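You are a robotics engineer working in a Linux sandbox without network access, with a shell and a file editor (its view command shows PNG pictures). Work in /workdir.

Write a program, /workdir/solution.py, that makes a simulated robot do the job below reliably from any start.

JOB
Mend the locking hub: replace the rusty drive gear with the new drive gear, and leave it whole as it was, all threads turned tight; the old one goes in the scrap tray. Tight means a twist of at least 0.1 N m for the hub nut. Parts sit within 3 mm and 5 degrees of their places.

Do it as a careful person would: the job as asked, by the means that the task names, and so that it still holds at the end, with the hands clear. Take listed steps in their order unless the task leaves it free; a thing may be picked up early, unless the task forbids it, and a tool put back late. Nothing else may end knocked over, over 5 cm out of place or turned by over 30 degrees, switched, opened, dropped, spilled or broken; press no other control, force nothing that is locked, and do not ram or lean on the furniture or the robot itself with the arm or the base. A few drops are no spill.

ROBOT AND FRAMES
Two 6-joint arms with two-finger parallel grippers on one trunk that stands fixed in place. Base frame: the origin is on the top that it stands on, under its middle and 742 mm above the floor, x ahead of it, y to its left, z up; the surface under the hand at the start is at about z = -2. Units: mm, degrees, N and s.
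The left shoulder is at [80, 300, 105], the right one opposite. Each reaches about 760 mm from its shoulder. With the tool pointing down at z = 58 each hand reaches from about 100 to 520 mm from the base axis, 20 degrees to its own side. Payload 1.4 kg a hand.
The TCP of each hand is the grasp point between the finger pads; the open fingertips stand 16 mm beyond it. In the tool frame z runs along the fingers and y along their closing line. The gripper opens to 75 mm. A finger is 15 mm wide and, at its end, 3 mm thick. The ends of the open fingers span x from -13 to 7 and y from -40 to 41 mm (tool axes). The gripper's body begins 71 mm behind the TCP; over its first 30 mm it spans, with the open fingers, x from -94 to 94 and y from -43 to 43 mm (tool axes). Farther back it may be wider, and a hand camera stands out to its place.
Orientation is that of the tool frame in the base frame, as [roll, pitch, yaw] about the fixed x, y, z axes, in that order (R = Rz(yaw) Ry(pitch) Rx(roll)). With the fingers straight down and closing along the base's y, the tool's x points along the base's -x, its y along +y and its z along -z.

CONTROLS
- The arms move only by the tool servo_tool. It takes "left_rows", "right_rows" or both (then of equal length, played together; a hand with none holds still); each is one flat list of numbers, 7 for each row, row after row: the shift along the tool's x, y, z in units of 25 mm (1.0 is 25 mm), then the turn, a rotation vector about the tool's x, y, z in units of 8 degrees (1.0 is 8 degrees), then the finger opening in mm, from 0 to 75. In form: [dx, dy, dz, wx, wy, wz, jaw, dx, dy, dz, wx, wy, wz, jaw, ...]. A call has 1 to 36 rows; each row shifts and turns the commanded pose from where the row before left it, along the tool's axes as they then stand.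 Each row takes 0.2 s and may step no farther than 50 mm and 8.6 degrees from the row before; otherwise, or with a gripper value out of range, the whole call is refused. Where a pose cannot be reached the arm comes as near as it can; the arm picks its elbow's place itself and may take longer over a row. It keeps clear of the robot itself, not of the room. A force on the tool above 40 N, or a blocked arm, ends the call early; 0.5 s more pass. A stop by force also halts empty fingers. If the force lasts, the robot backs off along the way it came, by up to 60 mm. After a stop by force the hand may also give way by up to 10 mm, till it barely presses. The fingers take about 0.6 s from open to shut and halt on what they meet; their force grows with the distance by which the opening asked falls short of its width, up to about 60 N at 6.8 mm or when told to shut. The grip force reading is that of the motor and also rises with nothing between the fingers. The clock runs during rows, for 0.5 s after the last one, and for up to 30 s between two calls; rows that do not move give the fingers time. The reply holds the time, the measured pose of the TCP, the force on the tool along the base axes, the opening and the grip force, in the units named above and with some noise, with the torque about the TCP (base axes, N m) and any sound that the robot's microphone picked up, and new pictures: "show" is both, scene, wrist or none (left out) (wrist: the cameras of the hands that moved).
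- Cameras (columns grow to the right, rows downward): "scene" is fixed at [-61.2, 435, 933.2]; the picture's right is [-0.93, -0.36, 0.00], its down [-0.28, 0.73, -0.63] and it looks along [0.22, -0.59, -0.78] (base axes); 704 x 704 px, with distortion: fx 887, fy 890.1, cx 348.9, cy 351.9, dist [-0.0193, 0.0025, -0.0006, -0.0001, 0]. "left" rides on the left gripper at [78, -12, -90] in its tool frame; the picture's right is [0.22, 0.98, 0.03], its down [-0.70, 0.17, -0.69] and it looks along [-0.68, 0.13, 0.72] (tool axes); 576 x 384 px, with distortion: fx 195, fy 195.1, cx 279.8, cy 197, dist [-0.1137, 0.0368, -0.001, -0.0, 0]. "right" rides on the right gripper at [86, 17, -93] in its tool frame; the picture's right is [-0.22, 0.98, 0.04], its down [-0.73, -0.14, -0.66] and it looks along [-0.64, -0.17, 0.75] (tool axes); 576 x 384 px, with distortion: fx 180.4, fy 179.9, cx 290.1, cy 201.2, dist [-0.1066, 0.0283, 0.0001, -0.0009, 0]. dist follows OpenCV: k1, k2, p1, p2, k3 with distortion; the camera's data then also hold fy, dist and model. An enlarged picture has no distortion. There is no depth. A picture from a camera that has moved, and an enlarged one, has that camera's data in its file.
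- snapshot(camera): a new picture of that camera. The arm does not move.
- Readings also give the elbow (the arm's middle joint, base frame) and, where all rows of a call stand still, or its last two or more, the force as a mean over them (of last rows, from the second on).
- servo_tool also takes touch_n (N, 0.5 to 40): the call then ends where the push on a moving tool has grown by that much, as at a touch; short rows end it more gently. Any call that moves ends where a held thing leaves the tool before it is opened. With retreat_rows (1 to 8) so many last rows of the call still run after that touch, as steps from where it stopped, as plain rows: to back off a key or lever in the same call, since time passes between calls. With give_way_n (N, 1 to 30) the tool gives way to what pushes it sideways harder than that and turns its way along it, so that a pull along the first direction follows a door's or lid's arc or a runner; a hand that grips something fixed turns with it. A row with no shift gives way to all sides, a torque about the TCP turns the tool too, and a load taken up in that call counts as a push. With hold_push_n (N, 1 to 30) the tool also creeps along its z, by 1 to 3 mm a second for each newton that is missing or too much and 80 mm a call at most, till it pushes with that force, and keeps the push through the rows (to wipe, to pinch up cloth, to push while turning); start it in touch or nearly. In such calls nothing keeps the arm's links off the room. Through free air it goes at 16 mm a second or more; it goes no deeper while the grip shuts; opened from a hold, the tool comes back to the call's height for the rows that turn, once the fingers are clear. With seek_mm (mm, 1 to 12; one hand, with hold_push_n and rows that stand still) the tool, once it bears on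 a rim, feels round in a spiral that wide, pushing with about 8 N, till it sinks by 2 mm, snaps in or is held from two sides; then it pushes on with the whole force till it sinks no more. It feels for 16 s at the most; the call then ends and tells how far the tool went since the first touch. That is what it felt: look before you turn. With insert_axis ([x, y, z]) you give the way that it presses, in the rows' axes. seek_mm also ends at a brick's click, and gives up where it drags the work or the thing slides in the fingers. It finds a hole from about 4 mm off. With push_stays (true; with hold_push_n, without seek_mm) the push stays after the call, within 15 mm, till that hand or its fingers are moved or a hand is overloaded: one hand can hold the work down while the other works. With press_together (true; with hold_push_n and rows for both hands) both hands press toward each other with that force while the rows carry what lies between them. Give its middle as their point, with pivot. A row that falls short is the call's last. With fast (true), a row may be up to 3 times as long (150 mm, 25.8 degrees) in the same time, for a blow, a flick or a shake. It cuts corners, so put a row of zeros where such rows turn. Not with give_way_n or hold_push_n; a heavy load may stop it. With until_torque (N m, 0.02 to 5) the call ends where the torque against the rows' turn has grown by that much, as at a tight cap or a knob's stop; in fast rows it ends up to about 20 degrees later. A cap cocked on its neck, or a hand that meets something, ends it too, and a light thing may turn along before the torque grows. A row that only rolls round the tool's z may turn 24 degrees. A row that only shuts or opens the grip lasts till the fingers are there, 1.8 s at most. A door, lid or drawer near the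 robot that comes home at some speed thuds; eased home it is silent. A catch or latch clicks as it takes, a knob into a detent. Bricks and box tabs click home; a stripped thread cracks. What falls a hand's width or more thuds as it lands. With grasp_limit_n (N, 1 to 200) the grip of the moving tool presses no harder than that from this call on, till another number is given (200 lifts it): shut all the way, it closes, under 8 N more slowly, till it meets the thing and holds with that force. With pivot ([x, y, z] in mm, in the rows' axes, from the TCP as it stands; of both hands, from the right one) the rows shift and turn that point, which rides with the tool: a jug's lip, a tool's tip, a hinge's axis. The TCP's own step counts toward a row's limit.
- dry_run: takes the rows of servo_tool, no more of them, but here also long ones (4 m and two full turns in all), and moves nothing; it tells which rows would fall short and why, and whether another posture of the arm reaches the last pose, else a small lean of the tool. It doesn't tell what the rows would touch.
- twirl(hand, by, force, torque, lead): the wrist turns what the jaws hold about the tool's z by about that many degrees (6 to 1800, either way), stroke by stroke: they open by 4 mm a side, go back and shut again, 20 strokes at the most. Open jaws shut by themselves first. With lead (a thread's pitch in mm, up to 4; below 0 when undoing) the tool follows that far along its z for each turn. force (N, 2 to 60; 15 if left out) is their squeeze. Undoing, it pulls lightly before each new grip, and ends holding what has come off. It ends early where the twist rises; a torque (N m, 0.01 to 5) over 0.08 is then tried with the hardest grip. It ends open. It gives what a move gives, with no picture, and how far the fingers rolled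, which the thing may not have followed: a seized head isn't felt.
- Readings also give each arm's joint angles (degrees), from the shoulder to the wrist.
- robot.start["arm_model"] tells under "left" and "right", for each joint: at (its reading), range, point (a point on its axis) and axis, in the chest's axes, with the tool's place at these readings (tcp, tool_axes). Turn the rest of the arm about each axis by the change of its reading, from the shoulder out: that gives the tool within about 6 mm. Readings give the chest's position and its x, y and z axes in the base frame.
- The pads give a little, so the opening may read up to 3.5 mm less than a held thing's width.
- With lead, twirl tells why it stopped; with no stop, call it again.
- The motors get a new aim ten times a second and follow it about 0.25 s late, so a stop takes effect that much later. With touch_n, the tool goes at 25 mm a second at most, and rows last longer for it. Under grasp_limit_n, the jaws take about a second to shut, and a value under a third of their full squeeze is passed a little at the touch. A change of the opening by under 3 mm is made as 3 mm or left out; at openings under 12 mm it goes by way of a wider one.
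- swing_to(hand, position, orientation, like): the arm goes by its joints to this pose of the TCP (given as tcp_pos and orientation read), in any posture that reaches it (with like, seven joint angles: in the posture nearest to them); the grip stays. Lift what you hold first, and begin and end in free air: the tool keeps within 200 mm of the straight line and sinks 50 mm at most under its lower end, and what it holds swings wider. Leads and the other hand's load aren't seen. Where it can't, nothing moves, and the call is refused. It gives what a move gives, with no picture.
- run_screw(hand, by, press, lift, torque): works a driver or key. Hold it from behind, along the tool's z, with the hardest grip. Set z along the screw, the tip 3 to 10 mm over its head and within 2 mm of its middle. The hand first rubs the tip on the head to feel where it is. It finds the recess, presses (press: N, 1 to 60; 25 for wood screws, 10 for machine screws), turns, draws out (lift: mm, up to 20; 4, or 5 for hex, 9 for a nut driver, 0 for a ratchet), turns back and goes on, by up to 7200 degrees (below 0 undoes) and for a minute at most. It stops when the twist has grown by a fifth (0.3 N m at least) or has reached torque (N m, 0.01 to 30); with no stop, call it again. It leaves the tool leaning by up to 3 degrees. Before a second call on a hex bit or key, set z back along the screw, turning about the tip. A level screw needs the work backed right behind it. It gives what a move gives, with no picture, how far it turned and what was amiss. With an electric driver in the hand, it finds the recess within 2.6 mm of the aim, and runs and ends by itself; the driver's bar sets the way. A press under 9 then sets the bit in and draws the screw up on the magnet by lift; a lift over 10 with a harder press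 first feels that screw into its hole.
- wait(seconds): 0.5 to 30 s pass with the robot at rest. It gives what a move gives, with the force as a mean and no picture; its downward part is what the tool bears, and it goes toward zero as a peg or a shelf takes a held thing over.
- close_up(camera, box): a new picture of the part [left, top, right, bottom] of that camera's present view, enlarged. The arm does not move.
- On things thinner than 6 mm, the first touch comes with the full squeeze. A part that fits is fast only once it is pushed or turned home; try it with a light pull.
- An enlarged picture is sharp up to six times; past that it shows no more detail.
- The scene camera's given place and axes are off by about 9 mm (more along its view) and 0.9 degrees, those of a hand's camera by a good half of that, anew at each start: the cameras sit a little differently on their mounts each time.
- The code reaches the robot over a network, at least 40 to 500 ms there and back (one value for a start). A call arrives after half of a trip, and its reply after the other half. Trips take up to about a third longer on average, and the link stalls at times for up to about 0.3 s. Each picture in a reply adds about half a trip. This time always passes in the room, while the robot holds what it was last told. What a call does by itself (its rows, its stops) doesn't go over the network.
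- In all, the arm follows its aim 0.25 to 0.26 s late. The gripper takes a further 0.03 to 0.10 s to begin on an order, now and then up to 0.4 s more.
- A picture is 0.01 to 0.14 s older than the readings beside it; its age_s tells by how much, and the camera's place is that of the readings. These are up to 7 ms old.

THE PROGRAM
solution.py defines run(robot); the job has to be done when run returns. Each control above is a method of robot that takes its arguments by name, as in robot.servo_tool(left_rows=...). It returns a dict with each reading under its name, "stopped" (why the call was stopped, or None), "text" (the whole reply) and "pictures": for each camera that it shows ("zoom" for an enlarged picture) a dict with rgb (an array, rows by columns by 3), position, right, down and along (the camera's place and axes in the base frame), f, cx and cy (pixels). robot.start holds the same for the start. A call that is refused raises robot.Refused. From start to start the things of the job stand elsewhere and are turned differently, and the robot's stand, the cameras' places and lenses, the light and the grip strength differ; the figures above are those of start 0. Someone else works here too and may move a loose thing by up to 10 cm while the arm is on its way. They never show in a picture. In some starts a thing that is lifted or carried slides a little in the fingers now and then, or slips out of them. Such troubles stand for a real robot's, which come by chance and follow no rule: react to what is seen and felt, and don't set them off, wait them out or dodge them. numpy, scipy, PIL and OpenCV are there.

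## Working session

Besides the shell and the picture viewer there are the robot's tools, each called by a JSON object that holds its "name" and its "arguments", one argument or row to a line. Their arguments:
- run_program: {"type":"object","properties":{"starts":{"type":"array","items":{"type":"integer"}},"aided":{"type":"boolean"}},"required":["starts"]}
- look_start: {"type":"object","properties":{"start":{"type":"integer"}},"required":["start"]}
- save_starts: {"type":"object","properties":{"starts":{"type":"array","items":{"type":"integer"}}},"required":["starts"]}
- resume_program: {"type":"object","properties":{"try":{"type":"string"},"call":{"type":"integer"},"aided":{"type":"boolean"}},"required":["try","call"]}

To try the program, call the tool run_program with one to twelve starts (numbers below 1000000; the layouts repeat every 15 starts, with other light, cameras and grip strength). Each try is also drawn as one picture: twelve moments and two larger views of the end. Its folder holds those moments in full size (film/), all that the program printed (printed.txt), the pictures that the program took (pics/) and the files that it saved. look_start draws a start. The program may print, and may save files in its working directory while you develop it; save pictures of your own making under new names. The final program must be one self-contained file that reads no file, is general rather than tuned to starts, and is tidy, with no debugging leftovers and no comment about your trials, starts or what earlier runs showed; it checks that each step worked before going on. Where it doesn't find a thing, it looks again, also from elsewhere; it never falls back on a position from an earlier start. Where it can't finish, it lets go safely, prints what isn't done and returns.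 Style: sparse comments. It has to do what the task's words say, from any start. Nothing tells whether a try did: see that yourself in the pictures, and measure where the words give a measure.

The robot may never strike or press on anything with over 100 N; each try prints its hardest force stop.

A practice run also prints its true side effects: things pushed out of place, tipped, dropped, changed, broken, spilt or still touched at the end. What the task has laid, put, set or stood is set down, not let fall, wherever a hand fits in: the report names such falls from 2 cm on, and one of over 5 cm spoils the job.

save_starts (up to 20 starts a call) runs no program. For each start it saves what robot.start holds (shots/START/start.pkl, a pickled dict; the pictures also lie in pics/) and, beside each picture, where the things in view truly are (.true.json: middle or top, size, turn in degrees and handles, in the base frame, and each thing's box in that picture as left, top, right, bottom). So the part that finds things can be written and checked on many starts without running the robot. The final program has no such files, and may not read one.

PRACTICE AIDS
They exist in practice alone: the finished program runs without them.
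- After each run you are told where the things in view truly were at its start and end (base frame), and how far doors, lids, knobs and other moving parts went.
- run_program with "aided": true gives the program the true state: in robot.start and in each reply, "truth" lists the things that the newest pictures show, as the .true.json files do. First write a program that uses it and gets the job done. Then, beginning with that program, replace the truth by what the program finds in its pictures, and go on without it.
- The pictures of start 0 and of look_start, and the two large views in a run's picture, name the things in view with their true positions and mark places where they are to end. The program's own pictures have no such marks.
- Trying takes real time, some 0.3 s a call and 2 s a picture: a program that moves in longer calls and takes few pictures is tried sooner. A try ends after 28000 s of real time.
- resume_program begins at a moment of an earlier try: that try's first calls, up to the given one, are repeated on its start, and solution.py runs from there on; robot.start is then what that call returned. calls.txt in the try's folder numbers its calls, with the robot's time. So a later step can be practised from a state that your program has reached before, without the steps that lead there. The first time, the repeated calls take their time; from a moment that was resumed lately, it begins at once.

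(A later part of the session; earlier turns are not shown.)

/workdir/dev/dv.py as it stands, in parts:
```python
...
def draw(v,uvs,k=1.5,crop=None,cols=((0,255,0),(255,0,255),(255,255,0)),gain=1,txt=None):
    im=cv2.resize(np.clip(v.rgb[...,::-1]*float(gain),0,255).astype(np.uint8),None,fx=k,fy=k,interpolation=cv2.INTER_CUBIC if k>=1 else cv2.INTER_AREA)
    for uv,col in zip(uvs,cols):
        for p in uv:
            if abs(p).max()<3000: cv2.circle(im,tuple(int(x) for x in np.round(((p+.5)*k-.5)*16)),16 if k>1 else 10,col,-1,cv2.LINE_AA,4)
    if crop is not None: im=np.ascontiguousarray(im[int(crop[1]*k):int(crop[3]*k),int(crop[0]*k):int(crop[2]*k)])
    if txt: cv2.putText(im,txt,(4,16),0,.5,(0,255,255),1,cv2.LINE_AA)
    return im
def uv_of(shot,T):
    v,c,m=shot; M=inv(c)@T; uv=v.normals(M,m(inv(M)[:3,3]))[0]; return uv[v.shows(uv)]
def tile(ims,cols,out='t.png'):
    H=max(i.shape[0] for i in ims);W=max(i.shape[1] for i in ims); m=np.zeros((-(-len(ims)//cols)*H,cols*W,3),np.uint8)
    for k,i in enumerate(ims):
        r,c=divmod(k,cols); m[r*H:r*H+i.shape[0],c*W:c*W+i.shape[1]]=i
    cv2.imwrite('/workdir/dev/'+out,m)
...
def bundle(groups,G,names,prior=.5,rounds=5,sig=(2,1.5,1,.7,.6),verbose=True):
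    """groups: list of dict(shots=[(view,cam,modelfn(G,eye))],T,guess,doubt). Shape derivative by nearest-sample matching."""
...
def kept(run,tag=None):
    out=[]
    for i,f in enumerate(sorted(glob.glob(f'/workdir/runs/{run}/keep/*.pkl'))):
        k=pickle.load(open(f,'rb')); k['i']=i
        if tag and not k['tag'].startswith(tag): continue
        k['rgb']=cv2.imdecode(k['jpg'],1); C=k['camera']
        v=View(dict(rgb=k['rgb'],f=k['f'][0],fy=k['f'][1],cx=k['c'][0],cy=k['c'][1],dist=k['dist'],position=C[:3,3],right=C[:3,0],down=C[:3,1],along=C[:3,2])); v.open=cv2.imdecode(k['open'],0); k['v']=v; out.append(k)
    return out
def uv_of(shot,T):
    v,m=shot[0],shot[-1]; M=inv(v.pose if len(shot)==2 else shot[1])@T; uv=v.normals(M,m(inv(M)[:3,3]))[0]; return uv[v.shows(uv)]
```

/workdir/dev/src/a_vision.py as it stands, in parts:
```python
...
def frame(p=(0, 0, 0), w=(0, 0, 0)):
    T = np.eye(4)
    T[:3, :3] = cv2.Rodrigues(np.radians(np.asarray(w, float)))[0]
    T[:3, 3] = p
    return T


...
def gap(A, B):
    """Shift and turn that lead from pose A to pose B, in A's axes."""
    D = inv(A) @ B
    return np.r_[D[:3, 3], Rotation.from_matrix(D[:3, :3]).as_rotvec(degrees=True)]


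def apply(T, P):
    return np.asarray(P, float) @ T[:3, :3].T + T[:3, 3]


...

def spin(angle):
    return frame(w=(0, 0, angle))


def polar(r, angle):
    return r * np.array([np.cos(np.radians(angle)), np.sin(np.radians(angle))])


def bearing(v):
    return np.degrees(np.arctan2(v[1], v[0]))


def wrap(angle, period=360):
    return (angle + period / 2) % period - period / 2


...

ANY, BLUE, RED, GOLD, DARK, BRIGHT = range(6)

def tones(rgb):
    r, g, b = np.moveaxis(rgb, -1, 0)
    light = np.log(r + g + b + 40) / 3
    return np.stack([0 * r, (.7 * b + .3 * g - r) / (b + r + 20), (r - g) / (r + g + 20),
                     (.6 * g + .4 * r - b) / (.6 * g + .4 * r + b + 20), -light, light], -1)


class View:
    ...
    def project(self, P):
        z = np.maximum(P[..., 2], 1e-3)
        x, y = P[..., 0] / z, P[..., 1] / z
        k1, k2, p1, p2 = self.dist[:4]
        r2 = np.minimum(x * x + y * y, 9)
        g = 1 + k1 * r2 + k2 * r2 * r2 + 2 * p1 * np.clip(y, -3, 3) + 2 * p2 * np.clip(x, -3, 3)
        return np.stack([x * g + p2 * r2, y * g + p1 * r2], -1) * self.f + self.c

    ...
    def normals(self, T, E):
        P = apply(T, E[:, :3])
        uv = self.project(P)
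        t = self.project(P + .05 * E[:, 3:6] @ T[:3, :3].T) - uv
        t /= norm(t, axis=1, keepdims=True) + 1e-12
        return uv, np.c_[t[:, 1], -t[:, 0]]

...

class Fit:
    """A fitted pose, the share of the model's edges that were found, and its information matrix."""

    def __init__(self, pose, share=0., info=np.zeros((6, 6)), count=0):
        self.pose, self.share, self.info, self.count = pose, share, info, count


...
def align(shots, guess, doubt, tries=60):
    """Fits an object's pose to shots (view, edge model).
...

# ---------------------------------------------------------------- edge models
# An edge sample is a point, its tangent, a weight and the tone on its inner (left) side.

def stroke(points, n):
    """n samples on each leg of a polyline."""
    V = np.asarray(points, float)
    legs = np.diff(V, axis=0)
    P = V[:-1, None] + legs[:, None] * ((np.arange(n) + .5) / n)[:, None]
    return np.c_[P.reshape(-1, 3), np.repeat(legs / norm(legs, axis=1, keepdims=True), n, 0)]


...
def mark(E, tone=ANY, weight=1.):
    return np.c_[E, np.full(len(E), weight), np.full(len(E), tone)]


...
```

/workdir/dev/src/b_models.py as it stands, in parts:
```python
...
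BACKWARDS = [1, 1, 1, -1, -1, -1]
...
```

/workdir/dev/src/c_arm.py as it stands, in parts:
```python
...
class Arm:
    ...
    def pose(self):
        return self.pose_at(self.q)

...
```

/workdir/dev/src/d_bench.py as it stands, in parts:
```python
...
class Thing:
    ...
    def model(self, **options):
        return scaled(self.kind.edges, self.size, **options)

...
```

View /workdir/dev/t.png

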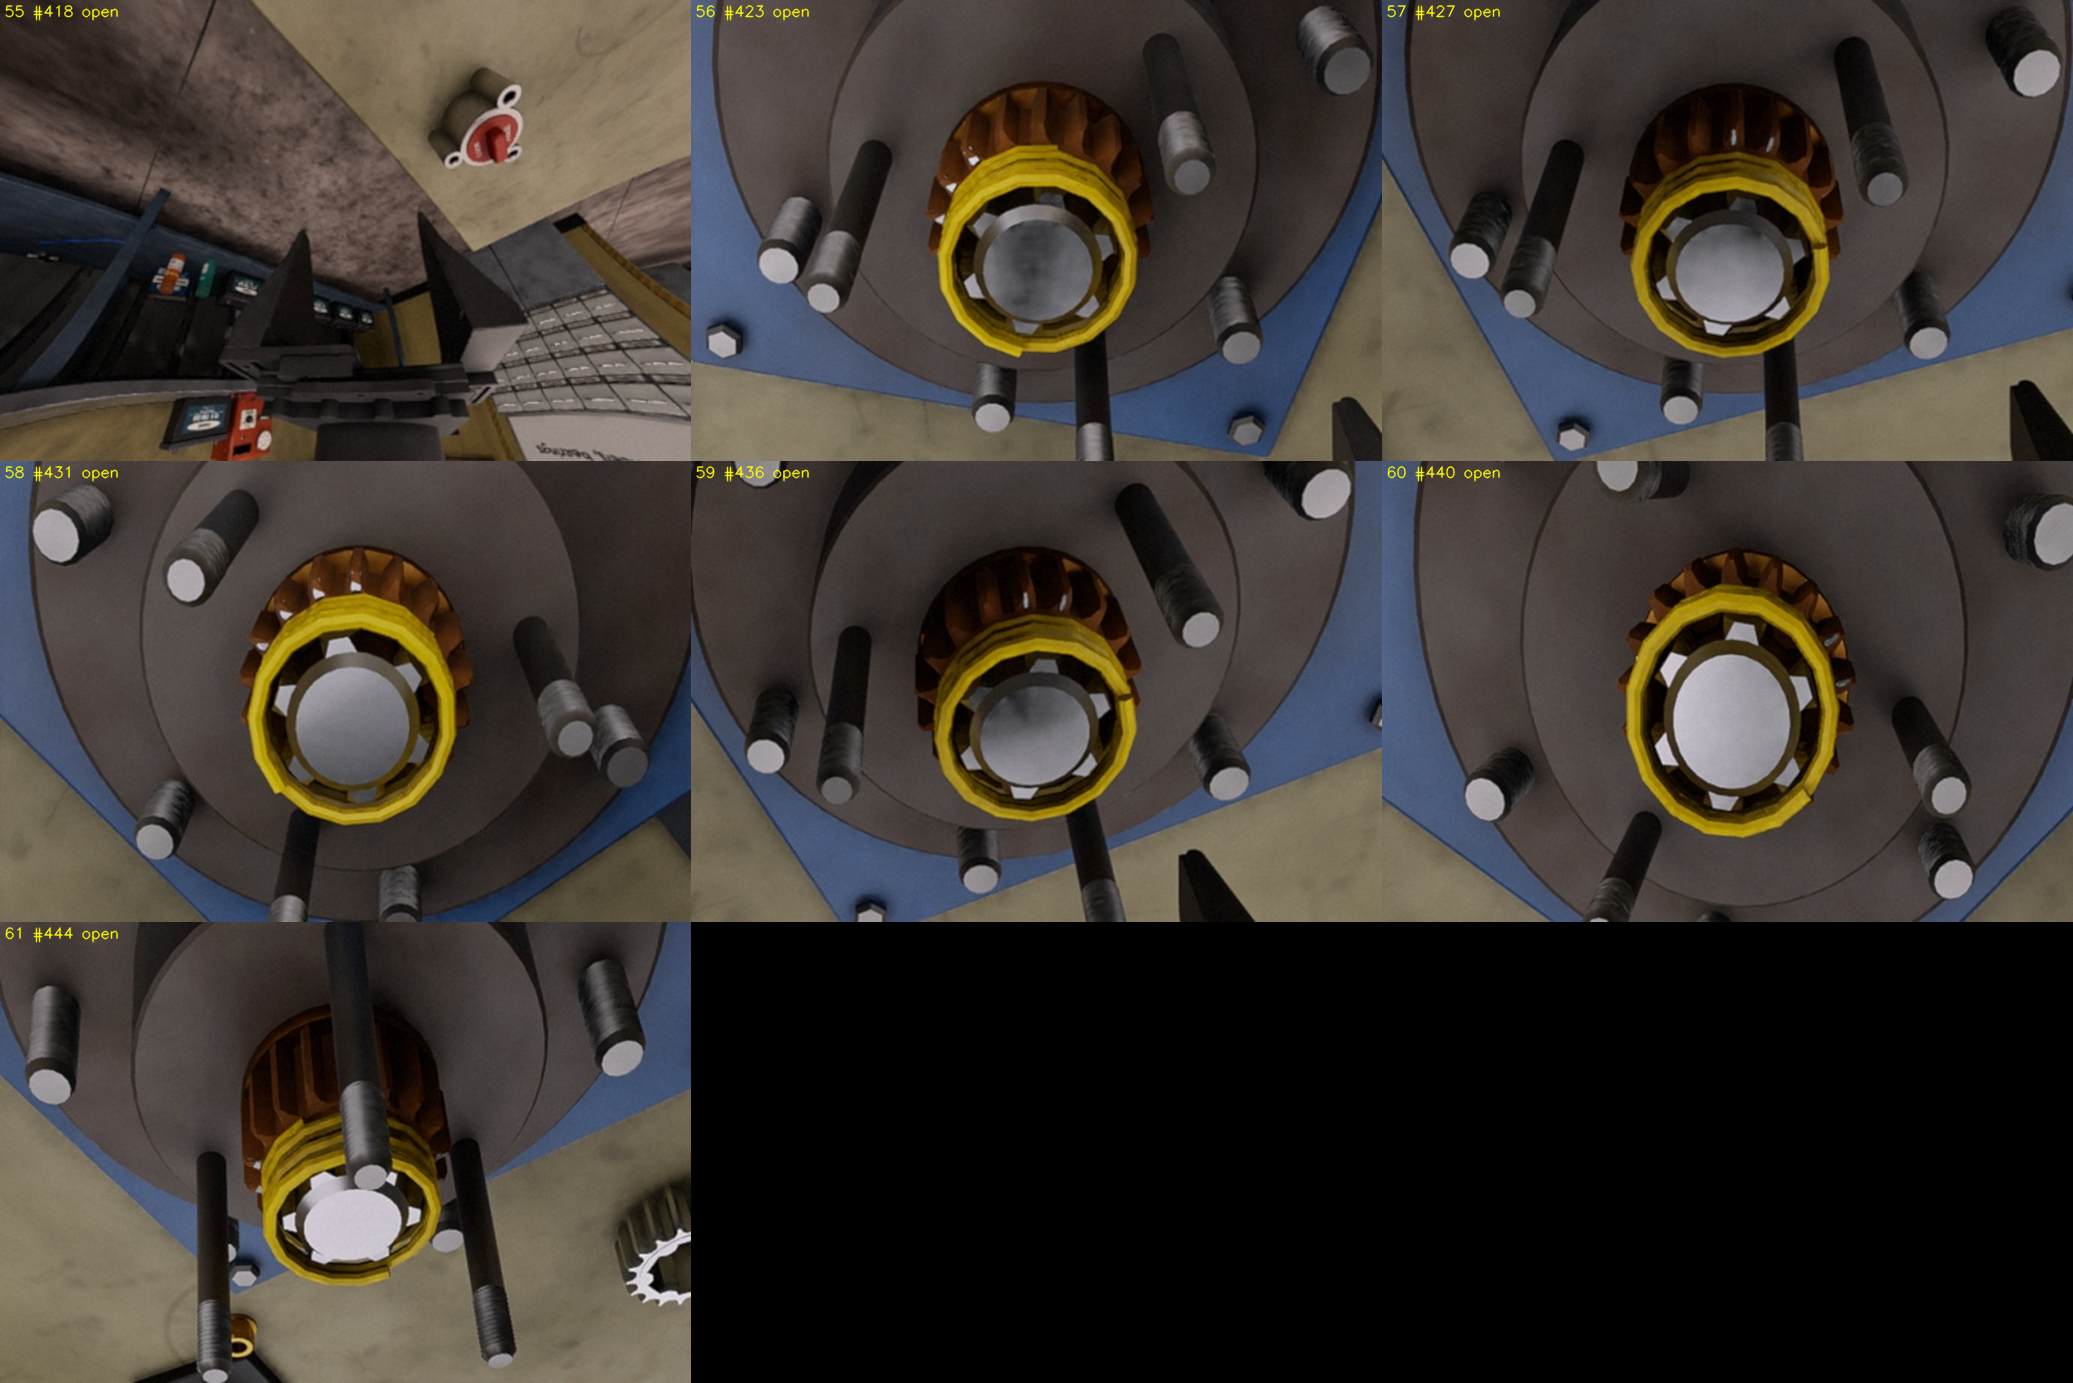

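```bash
cd /workdir/dev && cat > t7.py <<'E'
from dv import *
ims=[]
for st in (0,10,20):
    K=kept(f'014_start{st}','gear')
    for k in K[1::3]:
        print(st,k['main'],k['s'],[ (t['centre'],t['yaw']) for t in k['truth'] if 'new' in t['name']])
        ims.append(draw(k['v'],[],1.7,(110,20,470,370)))
tile(ims,3)
E
python3 t7.py
```

```text
0 True 0.9514778368850392 [([131.0, -8.0, 8.0], -134.0)]
0 True 0.9514778368850392 [([131.0, -8.0, 8.0], -134.0)]
10 True 1.0296280820526653 [([232.0, -7.0, 5.0], 75.0)]
10 True 1.0296280820526653 [([232.0, -7.0, 5.0], 75.0)]
20 True 0.9656207776001513 [([146.0, 47.0, 0.0], -63.0)]
20 True 0.9656207776001513 [([146.0, 47.0, 0.0], -63.0)]
```

View /workdir/dev/t.png

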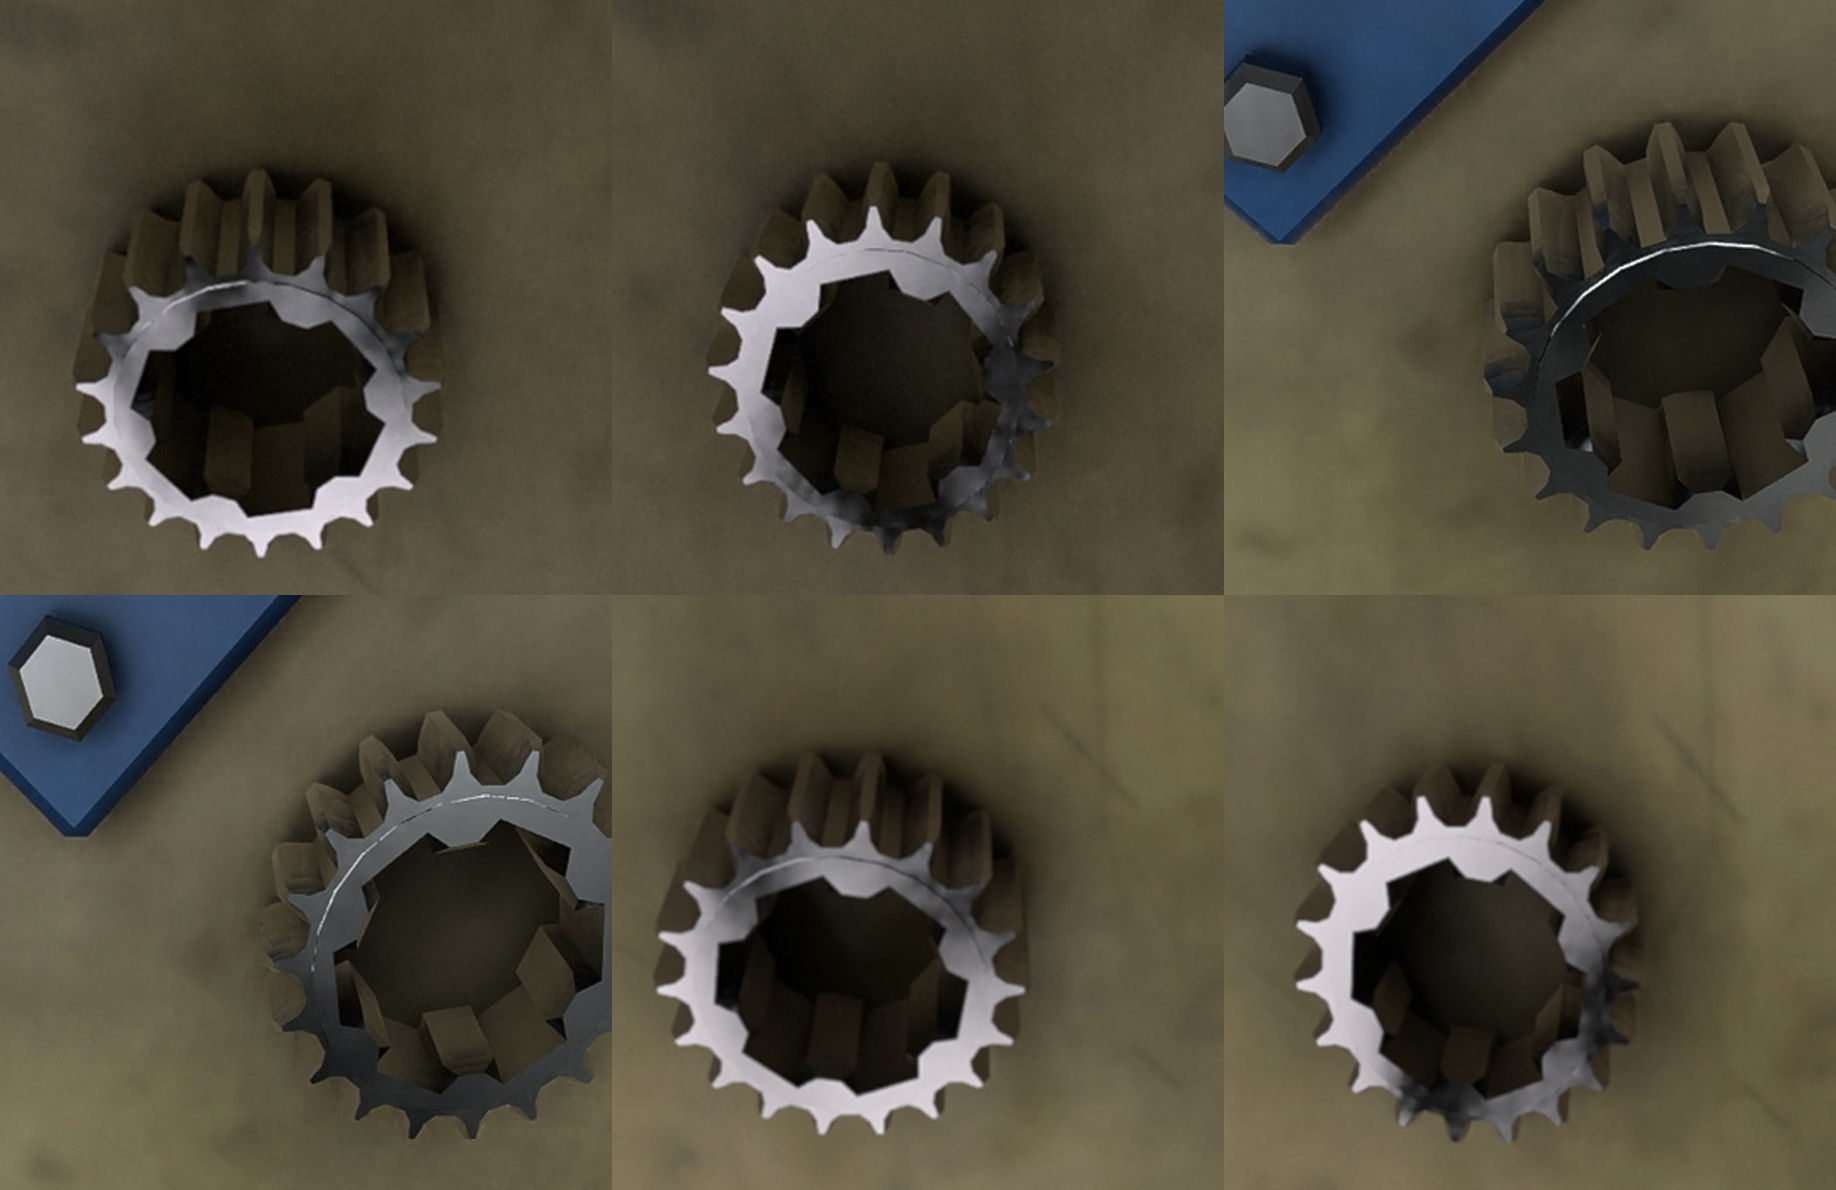

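```bash
cd /workdir/dev && cat > fitgear.py <<'E'
from dv import *
G=dict(rt=22.6,wt=.4,rm=20.3,wm=1.,rr=19,wr=2.,rg=16,wg=4.3,ri=13.8,wi=1.8,ph=0,br=23.2,bw=.8,bz=2.,vr=23.2,vw=.8,cr=19.2,cw=2.5,cz=1)
def star(half,z,count,n,phase=0):
    P=np.array([(r,-w,z) for r,w in half]+[(r,w,z) for r,w in half[::-1]])
    V=np.vstack([apply(spin(phase+a*360/count),P) for a in range(count)]); return stroke(np.r_[V,V[:1]],n)
def gear(g,eye):
    outer=star([(g['rr'],g['wr']),(g['rm'],g['wm']),(g['rt'],g['wt'])],21,18,1,g['ph'])
    c=apply(spin(-30),[g['rg'],g['wg'],0])
    inner=star([(c[0],-c[1]),(g['ri'],g['wi'])],21,6,4,30)*BACKWARDS
    parts=[mark(outer,BLUE),mark(inner,BLUE)]
    for a in np.arange(0,360,20)+g['ph']:
        d=eye[:2]-polar(23,a)
        if polar(1,a)@d>.3*norm(d):
            parts.append(mark(stroke(apply(spin(a),[[g['cr'],-g['cw'],g['cz']],[g['br'],-g['bw'],g['bz']],[g['br'],g['bw'],g['bz']],[g['cr'],g['cw'],g['cz']]]),2),BRIGHT,.5))
    return np.vstack(parts)
if __name__=='__main__':
  groups=[]
  for st in (0,1,10,14,20):
    for k in kept(f'014_start{st}','gear'):
        if not k['main']: continue
        t=[t for t in k['truth'] if 'new' in t['name']][0]; s=k['s']; v=k['v']
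        v.pose=v.pose.copy(); v.pose[:3,3]/=s; P=np.array([*t['centre'][:2],t['foot_top_z'][0]])/s
        fs=[(align([(v,lambda e:gear({**G,'ph':ph},e))],frame(P,(0,0,t['yaw']+a)),[4,4,1.5,.5,.5,5],100),ph) for a in range(0,60,10) for ph in (0,10)]
        f,ph=max(fs,key=lambda f:f[0].share); print(st,ph,round(f.share,2),round(wrap(bearing(f.pose[:2,0])-t['yaw'],60),1),f.pose[:3,3]-P)
        groups.append(dict(shots=[(v,v.pose,gear)],T=f.pose,guess=frame([*f.pose[:2,3],P[2]],(0,0,bearing(f.pose[:2,0]))),doubt=[5,5,.5,.5,.5,5],ph=ph))
  G['ph']=float(np.median([g['ph'] for g in groups]))
  bundle(groups,G,[k for k in G if k not in('ph','vr','vw','rt')],prior=1,rounds=8,sig=(3,2,2,1,1,.7),verbose=True)
  print(np.array([gap(g['guess'],g['T']) for g in groups]))
  tile([draw(g['shots'][0][0],[uv_of((g['shots'][0][0],lambda e:gear(G,e)),g['T'])],1.5,(130,40,550,370)) for g in groups[1::3]],3)
E
time python3 fitgear.py
```

```text
0 10 0.57 29.8 [7.42 2.48 3.24]
0 10 0.53 29.8 [7.41 2.47 2.72]
0 10 0.48 -29.9 [5.73 3.71 2.8 ]
0 10 0.51 29.7 [7.38 2.31 2.72]
0 10 0.51 -30.0 [6.14 2.3  3.18]
10 10 0.04 -18.4 [-0.44  1.38  0.11]
10 10 0.03 -25.4 [1.52 2.23 0.73]
10 10 0.04 -25.5 [2.42 4.41 1.14]
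10 10 0.05 -18.5 [-1.1   1.2   1.02]
10 10 0.05 -18.0 [0.06 2.1  0.43]
20 0 0.48 0.2 [10.79  2.9   4.03]
20 10 0.04 -19.4 [-5.79  3.43 -0.12]
20 0 0.05 -14.4 [4.77 7.79 0.84]
20 0 0.04 8.1 [3.67 0.09 0.44]
20 10 0.06 -9.9 [ 5.15  6.3  -0.14]
round 0 share 0.258 max step 0.71
round 1 share 0.276 max step 0.24
round 2 share 0.277 max step 0.03
round 3 share 0.278 max step 0.21
round 4 share 0.277 max step 0.02
round 5 share 0.274 max step 0.04
round 6 share 0.276 max step 0.03
round 7 share 0.275 max step 0.02
{'wt': 0.42, 'rm': 20.42, 'wm': 1.17, 'rr': 19.31, 'wr': 2.19, 'rg': 15.51, 'wg': 4.35, 'ri': 13.67, 'wi': 1.65, 'br': 23.99, 'bw': 1.04, 'bz': 2.67, 'cr': 19.1, 'cw': 2.52, 'cz': 1.51}
[[-1.68  0.38 -0.01 -0.31  0.42  0.02]
 [-1.56  0.32  0.29 -0.5   0.11  0.01]
 [-1.38 -0.85  0.17 -0.28  0.23 -0.03]
 [-1.01  1.43  0.16 -0.29  0.39 -0.02]
 [-1.13  0.36  0.28 -0.24  0.19 -0.01]
 [ 0.02 -0.17  0.08 -0.01 -0.04  0.08]
 [-0.2   0.08  0.13  0.04 -0.03  0.38]
 [-0.19 -0.98 -0.11 -0.01 -0.07 -0.12]
 [-0.32  0.26 -0.   -0.04 -0.12 -0.33]
 [ 0.37  0.11 -0.06 -0.01 -0.04 -0.57]
 [-3.22  1.89 -0.11 -0.15  0.04  3.78]
 [-0.36  0.24  0.04  0.05  0.03 -0.2 ]
 [ 0.08  0.13  0.17  0.23 -0.05  0.73]
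 [ 0.11  0.23  0.   -0.01 -0.01 -0.51]
 [ 0.27  0.15  0.11  0.1   0.03 -0.38]]
real	0m11.139s
user	0m10.840s
sys	0m0.120s
```

View /workdir/dev/t.png

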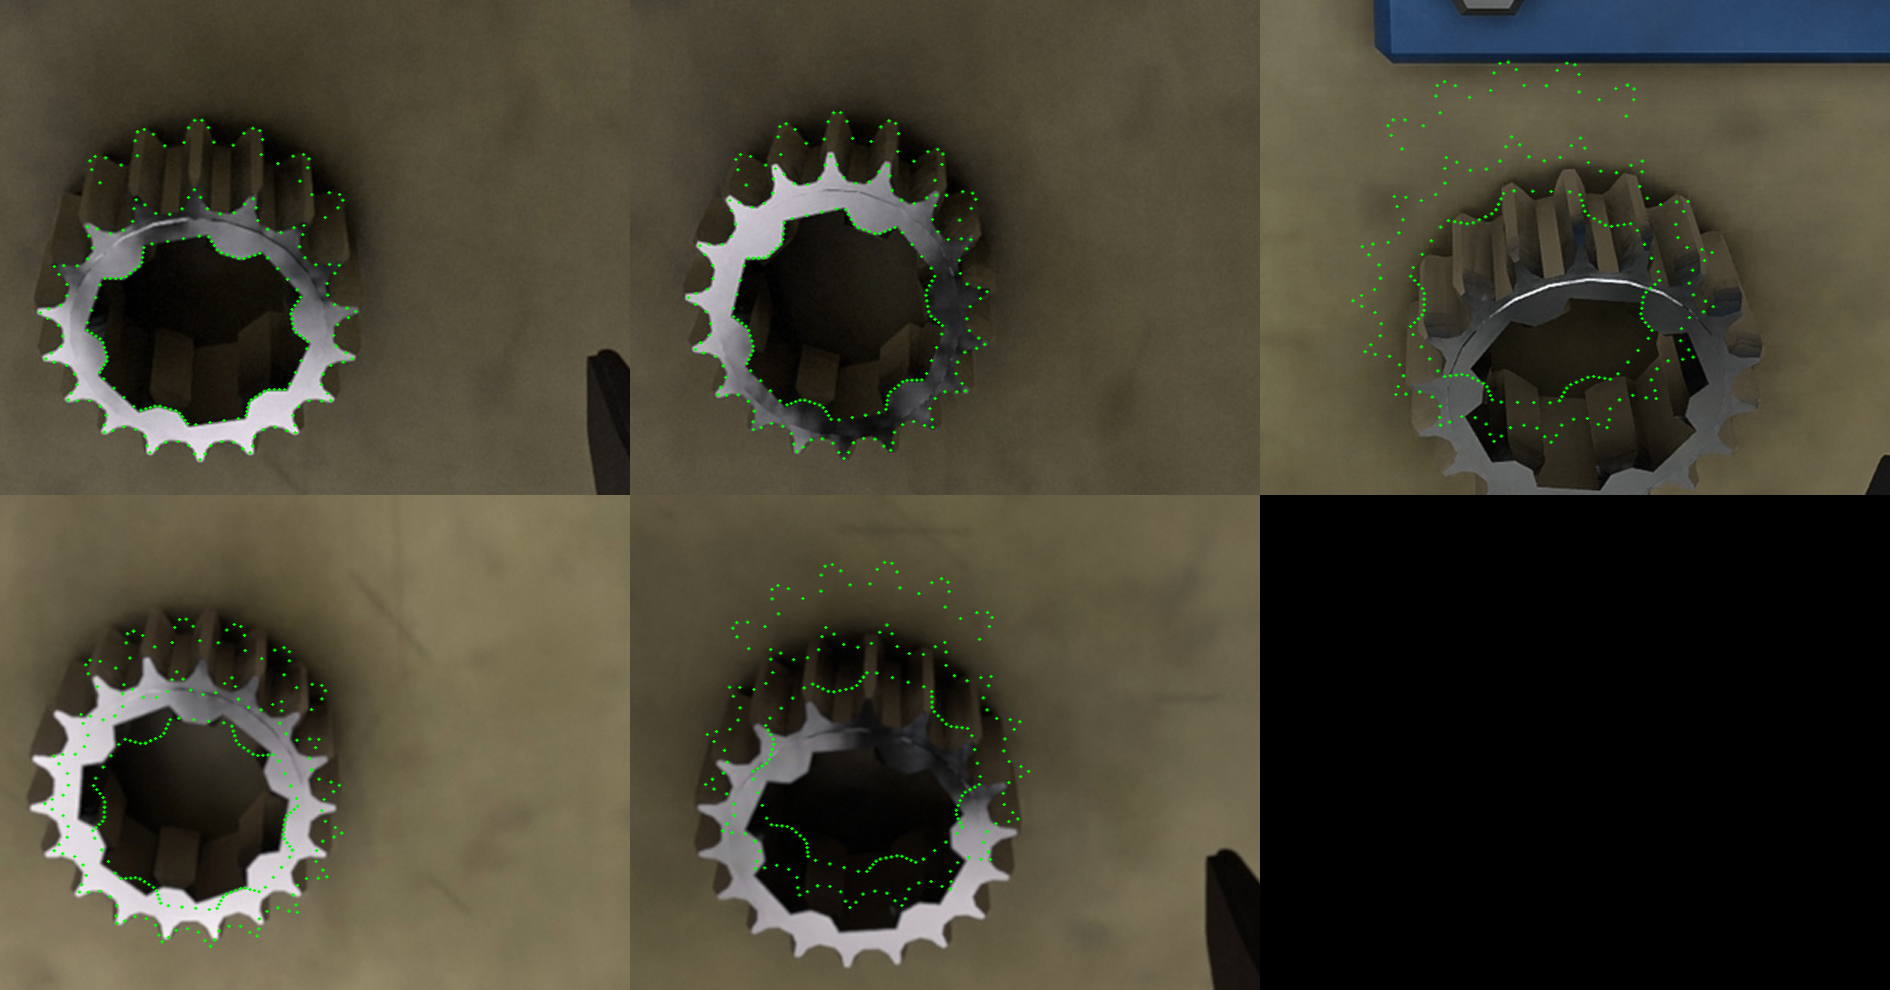

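```bash
cd /workdir/dev && cat maps.py && python3 maps.py; python3 - <<'E'
import pickle,numpy as np
for st in range(15):
    tr=pickle.load(open(f'/workdir/shots/{st}/truth.pkl','rb'))
    o=[]
    for t in tr:
        if 'centre' not in t or any(k in t['name'] for k in('hub','gear','tray','leaflet','washer')): continue
        c=np.array(t['centre'][:2]); d=min(np.linalg.norm(c-(60,y)) for y in(300,-300))
        if d<480: o.append(f"{t['name'][:14]}({c[0]:.0f},{c[1]:.0f}) d{d:.0f} h{t['size'][2]:.0f}")
    print(st,*o)
E
```

```text
from dv import *
ims=[]
for st in range(15):
    S=pickle.load(open(f'../shots/{st}/start.pkl','rb')); tr={}
    for f in glob.glob(f'../shots/{st}/pics/*.true.json'):
        J=json.load(open(f)); J=J if isinstance(J,list) else J['things']
        for t in J:
            if 'centre' in t: tr[(t['name'],tuple(t['centre']))]=t
    tr=list(tr.values()); pickle.dump(tr,open(f'../shots/{st}/truth.pkl','wb'))
    k=.3; im=np.full((290,420,3),255,np.uint8); px=lambda P:np.round(np.c_[210-k*np.atleast_2d(P)[:,1],190-k*np.atleast_2d(P)[:,0]]).astype(np.int32)
    def box(c,sz,yaw,col): cv2.polylines(im,[px(apply(frame([*c[:2],0],(0,0,yaw)),np.array([[1,1,0],[1,-1,0],[-1,-1,0],[-1,1,0]])*[sz[0]/2,sz[1]/2,0]))],True,col,1,cv2.LINE_AA)
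    for t in tr:
        col={'scrap tray':(0,0,255),'new drive gear':(0,160,0),'washer rest':(0,0,0),'leaflet':(200,0,200)}.get(t['name'],(150,150,150)); box(t['centre'],t['size'],t['yaw'],col)
    try:
        H,s=truth_hub(tr); box(H[:3,3],[190*s]*2,bearing(H[:2,0]),(255,0,0))
    except Exception as e: print(st,e)
    for y in (300,-300): cv2.circle(im,tuple(px([60,y])[0]),int(45*k),(90,90,90),-1); cv2.circle(im,tuple(px([60,y])[0]),int(380*k),(220,220,220),1)
    cv2.circle(im,tuple(px([0,0])[0]),int(57*k),(150,90,90),-1)
    for h in('left','right'): cv2.drawMarker(im,tuple(px(S[h+'_tcp_pos'])[0]),(0,140,255),0,8,2)
    c=S['pictures']['scene']['position']; cv2.drawMarker(im,tuple(px(c)[0]),(255,200,0),1,8,2)
    cv2.putText(im,f"{st} cam{np.round(c).astype(int)}",(4,14),0,.45,(0,0,0)); cv2.rectangle(im,(0,0),(419,289),(0,0,0)); ims.append(im)
tile(ims,4)
0
1
2
3 brake cleaner (455,524) d454 h197 brake cleaner (455,524) d454 h40
4
5
6
7
8
9
10
11 wheel studs bo(484,-395) d435 h47
12 brake cleaner (533,327) d474 h211 brake cleaner (533,327) d474 h43
13 brake cleaner (495,495) d477 h209 brake cleaner (495,495) d477 h43
14 wheel studs bo(370,-658) d474 h47
```

View /workdir/dev/t.png

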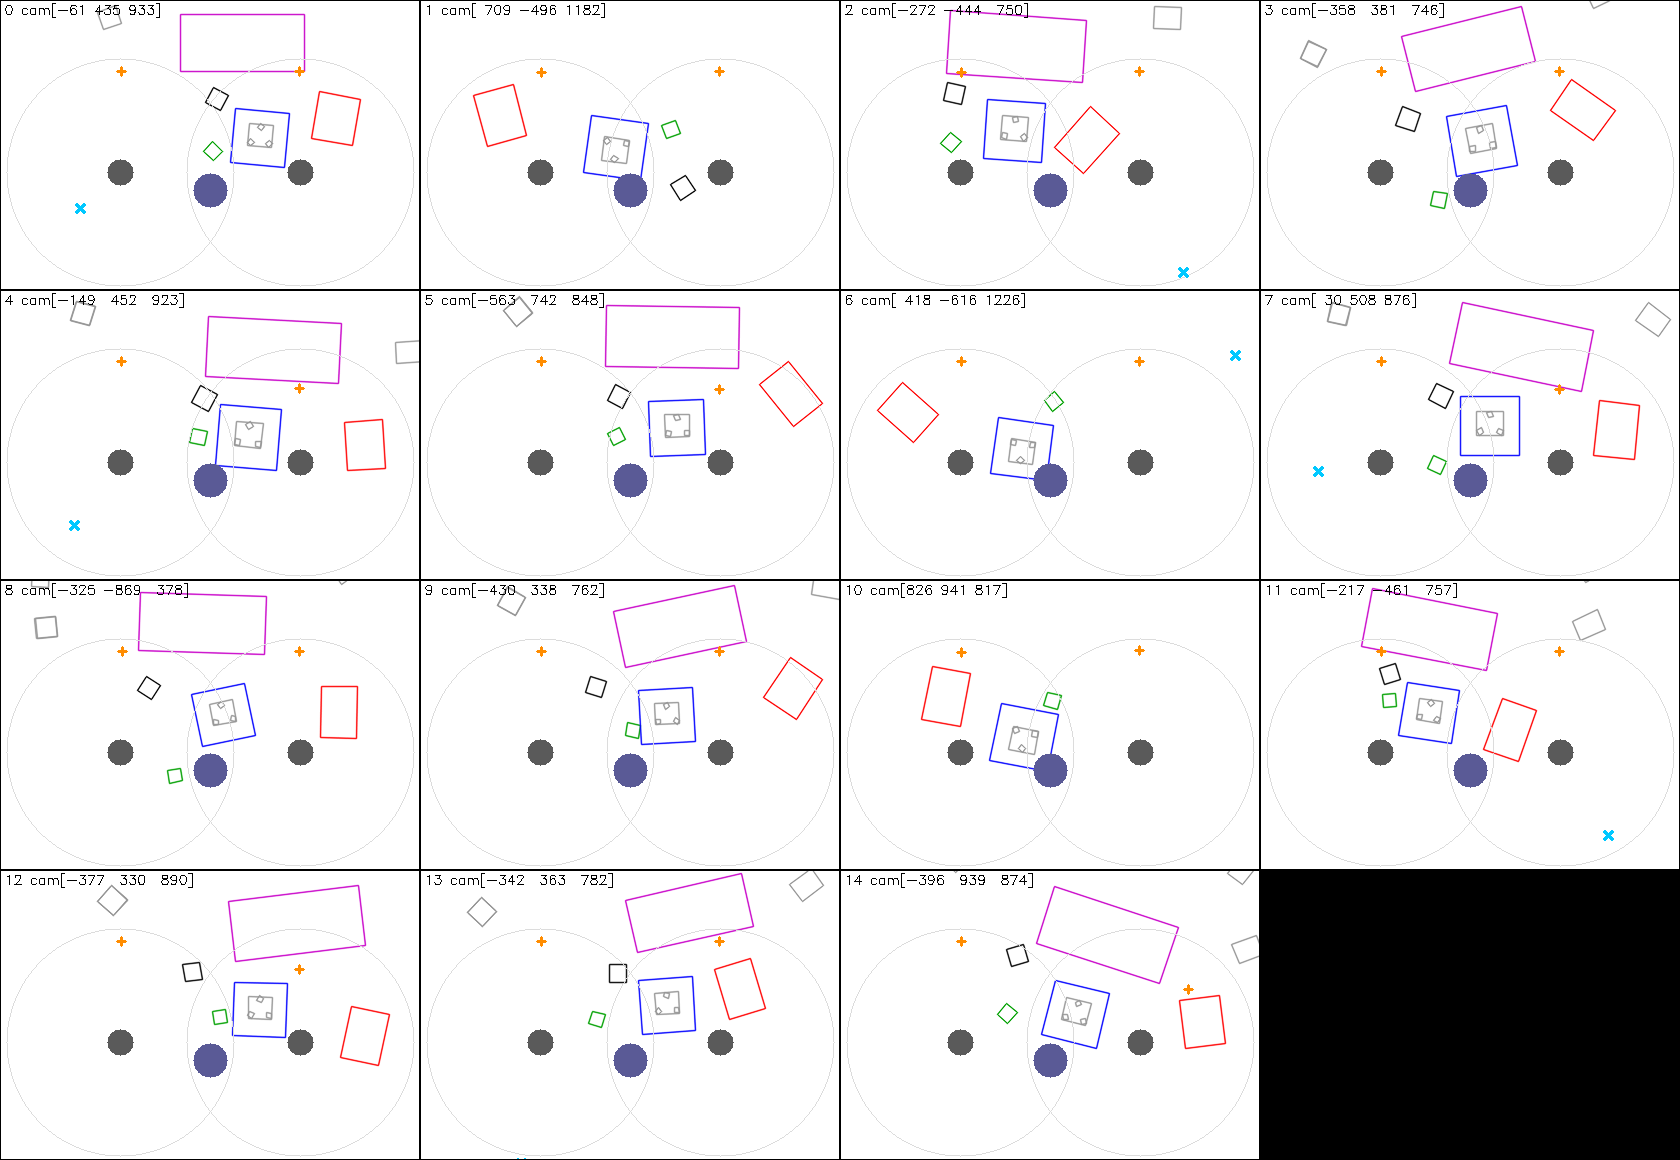

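```bash
cd /workdir/dev && python3 - <<'E'
p='src/a_vision.py'; s=open(p).read()
s=s.replace('''ANY, BLUE, RED, GOLD, DARK, BRIGHT = range(6)''','''ANY, BLUE, RED, GOLD, YELLOW, DARK, BRIGHT = range(7)''')
s=s.replace('''    return np.stack([0 * r, (.7 * b + .3 * g - r) / (b + r + 20), (r - g) / (r + g + 20),
                     (.6 * g + .4 * r - b) / (.6 * g + .4 * r + b + 20), -light, light], -1)''','''    warm = .6 * g + .4 * r
    return np.stack([light, (.7 * b + .3 * g - r) / (b + r + 20), (r - g) / (r + g + 20),
                     (warm - b) / (warm + b + 20), (g - b) / (g + b + 120), -light, light], -1)''')
s=s.replace('''def spin(angle):''','''def unit(v):
    return v / (norm(v, axis=-1, keepdims=True) + 1e-12)


def spin(angle):''')
s=s.replace('''        t = self.project(P + .05 * E[:, 3:6] @ T[:3, :3].T) - uv
        t /= norm(t, axis=1, keepdims=True) + 1e-12
''','''        t = unit(self.project(P + .05 * E[:, 3:6] @ T[:3, :3].T) - uv)
''')
s=s.replace('''np.repeat(legs / norm(legs, axis=1, keepdims=True), n, 0)''','''np.repeat(unit(legs), n, 0)''')
s=s.replace('''

class Fit:''','''
    def slopes(self, shrink):
        """For each tone, the way in which it grows, in a picture that is smaller by that factor."""
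        small = lambda img: cv2.resize(img, None, fx=1 / shrink, fy=1 / shrink, interpolation=cv2.INTER_AREA)
        slopes = np.stack(np.gradient(tones(cv2.GaussianBlur(small(self.img), (0, 0), 1)), axis=(1, 0)), -1)
        slopes *= small(self.open)[..., None, None] / np.hypot(norm(slopes, axis=-1, keepdims=True), .025)
        slopes[[0, -1]] = slopes[:, [0, -1]] = 0
        return slopes


class Fit:''')
s=s.replace('''

# ---------------------------------------------------------------- edge models''','''

def scan(view, model, guesses, reach, pitch, count=5):
    """Slides each guess over a level grid; returns the best few placements as (score, pose)."""
    to_camera = inv(view.pose)
    ticks = pitch * np.arange(-np.ceil(reach / pitch), np.ceil(reach / pitch) + 1)
    shifts = np.stack([*np.meshgrid(ticks, ticks), 0 * ticks + 0 * ticks[:, None]], -1).reshape(-1, 3)
    shrink = np.clip(.55 * pitch * view.f[0] / max(apply(to_camera, guesses[0][:3, 3])[2], 50), 1, 16)
    slopes, found = view.slopes(shrink), []
    for guess in guesses:
        M = to_camera @ guess
        E = model(inv(M)[:3, 3])
        E = E[np.linspace(0, len(E) - 1, min(len(E), 150)).astype(int)]
        n, tone = view.normals(M, E)[1], E[:, 7].astype(int)
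        uv = view.project(apply(M, E[:, :3]) + (shifts @ to_camera[:3, :3].T)[:, None])
        at = np.clip((uv + .5) / shrink, 0, np.array(slopes.shape[1::-1]) - 1).astype(int)
        slope = slopes[at[..., 1], at[..., 0], tone]
        across, along = (slope * n).sum(-1), (slope * n[:, ::-1] * (1, -1)).sum(-1)
        score = (across * np.where(tone == ANY, across, abs(across)) - along ** 2 / 2) @ E[:, 6] / E[:, 6].sum()
        peaks = np.flatnonzero(score >= cv2.dilate(score.reshape(len(ticks), -1), np.ones((3, 3))).ravel())
        found += [(score[i], frame(shifts[i]) @ guess) for i in peaks[np.argsort(-score[peaks])[:count]]]
    return sorted(found, key=lambda f: -f[0])[:count]


# ---------------------------------------------------------------- edge models''')
open(p,'w').write(s)
p='fitgear.py'; s=open(p).read()
a=s.index("        fs=[(align("); b=s.index("        groups.append")
s=s[:a]+'''        m=lambda e:gear(G,e); t0=time.time(); C=scan(v,m,[frame(P+(0,0,2),(0,0,a)) for a in range(0,60,5)],18,1.); t1=time.time()
        fs=[align([(v,m)],T,[1,1,2,.5,.5,3],30) for _,T in C]; f=max(fs,key=lambda f:f.share); ph=10
        print(st,np.array([c[0] for c in C]),np.array([f.share for f in fs]),round(wrap(bearing(f.pose[:2,0])-t['yaw'],60),1),f.pose[:3,3]-P,round(t1-t0,2),round(time.time()-t1,2))
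        P[2]=f.pose[2,3]
'''+s[b:]
s=s.replace("wt=.4,rm=20.3,wm=1.,rr=19,wr=2.,rg=16,wg=4.3,ri=13.8,wi=1.8,ph=0,br=23.2,bw=.8,bz=2.","wt=.4,rm=20.4,wm=1.15,rr=19.3,wr=2.2,rg=15.5,wg=4.35,ri=13.67,wi=1.65,ph=10,br=23.8,bw=1,bz=2.5")
open(p,'w').write(s)
E
time python3 fitgear.py | grep -v round
```

```text
0 [0.42 0.34 0.33 0.17 0.15] [0.72 0.47 0.48 0.72 0.48] 29.8 [8.12 3.85 0.33] 0.37 0.13
0 [0.42 0.34 0.33 0.15 0.14] [0.66 0.44 0.44 0.66 0.44] 29.8 [8.01 3.71 0.65] 0.42 0.12
0 [0.49 0.27 0.27 0.26 0.14] [0.49 0.36 0.37 0.48 0.37] -29.9 [5.33 4.95 0.64] 0.33 0.11
0 [0.37 0.33 0.28 0.13 0.12] [0.58 0.42 0.42 0.58 0.57] 29.7 [8.87 2.88 0.45] 0.34 0.1
0 [0.38 0.26 0.25 0.2  0.12] [0.61 0.4  0.39 0.61 0.39] -30.0 [6.65 3.14 0.76] 0.32 0.12
10 [0.47 0.29 0.29 0.18 0.13] [0.53 0.36 0.36 0.53 0.53] -29.3 [17.29  8.42 -0.42] 0.37 0.13
10 [0.46 0.29 0.28 0.18 0.14] [0.45 0.32 0.31 0.46 0.07] -29.3 [17.27  7.59  1.46] 0.32 0.13
10 [0.38 0.24 0.23 0.21 0.13] [0.46 0.29 0.3  0.46 0.46] -29.2 [18.43  9.51  1.34] 0.36 0.13
10 [0.41 0.26 0.24 0.17 0.13] [0.47 0.33 0.34 0.47 0.47] -29.0 [16.72  8.22  1.5 ] 0.34 0.12
10 [0.48 0.29 0.29 0.21 0.12] [0.6 0.4 0.4 0.6 0.6] -29.0 [17.42  9.49  1.59] 0.34 0.12
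20 [0.28 0.22 0.21 0.2  0.16] [0.68 0.68 0.45 0.45 0.45] -29.8 [11.62  4.18  0.97] 0.33 0.12
20 [0.28 0.24 0.23 0.21 0.19] [0.61 0.44 0.61 0.43 0.43] -29.9 [12.72  4.07  1.52] 0.36 0.12
20 [0.35 0.33 0.22 0.18 0.18] [0.51 0.51 0.35 0.35 0.35] -29.7 [9.81 5.   1.61] 0.32 0.1
20 [0.28 0.24 0.23 0.19 0.15] [0.51 0.4  0.4  0.51 0.4 ] 29.9 [13.69  2.56  1.58] 0.31 0.11
20 [0.3  0.26 0.19 0.16 0.15] [0.6 0.6 0.4 0.4 0.4] -29.7 [11.16  3.17  1.83] 0.33 0.09
{'wt': 0.41, 'rm': 20.37, 'wm': 1.13, 'rr': 19.2, 'wr': 2.15, 'rg': 15.45, 'wg': 4.34, 'ri': 13.59, 'wi': 1.63, 'br': 23.84, 'bw': 1.04, 'bz': 2.73, 'cr': 18.93, 'cw': 2.52, 'cz': 1.75}
[[-0.2  -0.21  0.65  0.59 -0.   -0.02]
 [-0.26 -0.27  0.56  0.28  0.4  -0.03]
 [-0.   -0.23  0.39  0.34  0.15  0.01]
 [-0.39 -0.04  0.57  0.5   0.01  0.01]
 [-0.12 -0.1   0.4   0.28  0.14  0.01]
 [-0.01  0.16  0.38  0.04 -0.03 -0.01]
 [ 0.05 -0.02 -0.44  0.02 -0.04  0.12]
 [-0.2   0.23  0.39 -0.02  0.18  0.01]
 [ 0.01  0.05 -0.4   0.01  0.07 -0.04]
 [-0.08  0.12 -0.14 -0.07  0.06 -0.01]
 [-0.22 -0.11  0.62  0.51 -0.14  0.  ]
 [-0.29 -0.17  0.59  0.52 -0.15 -0.01]
 [-0.08 -0.26  0.48  0.49 -0.16 -0.02]
 [-0.39  0.05  0.62  0.39 -0.25  0.01]
 [-0.16 -0.05  0.59  0.38 -0.13 -0.  ]]
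real	0m10.187s
user	0m9.790s
sys	0m0.269s
```

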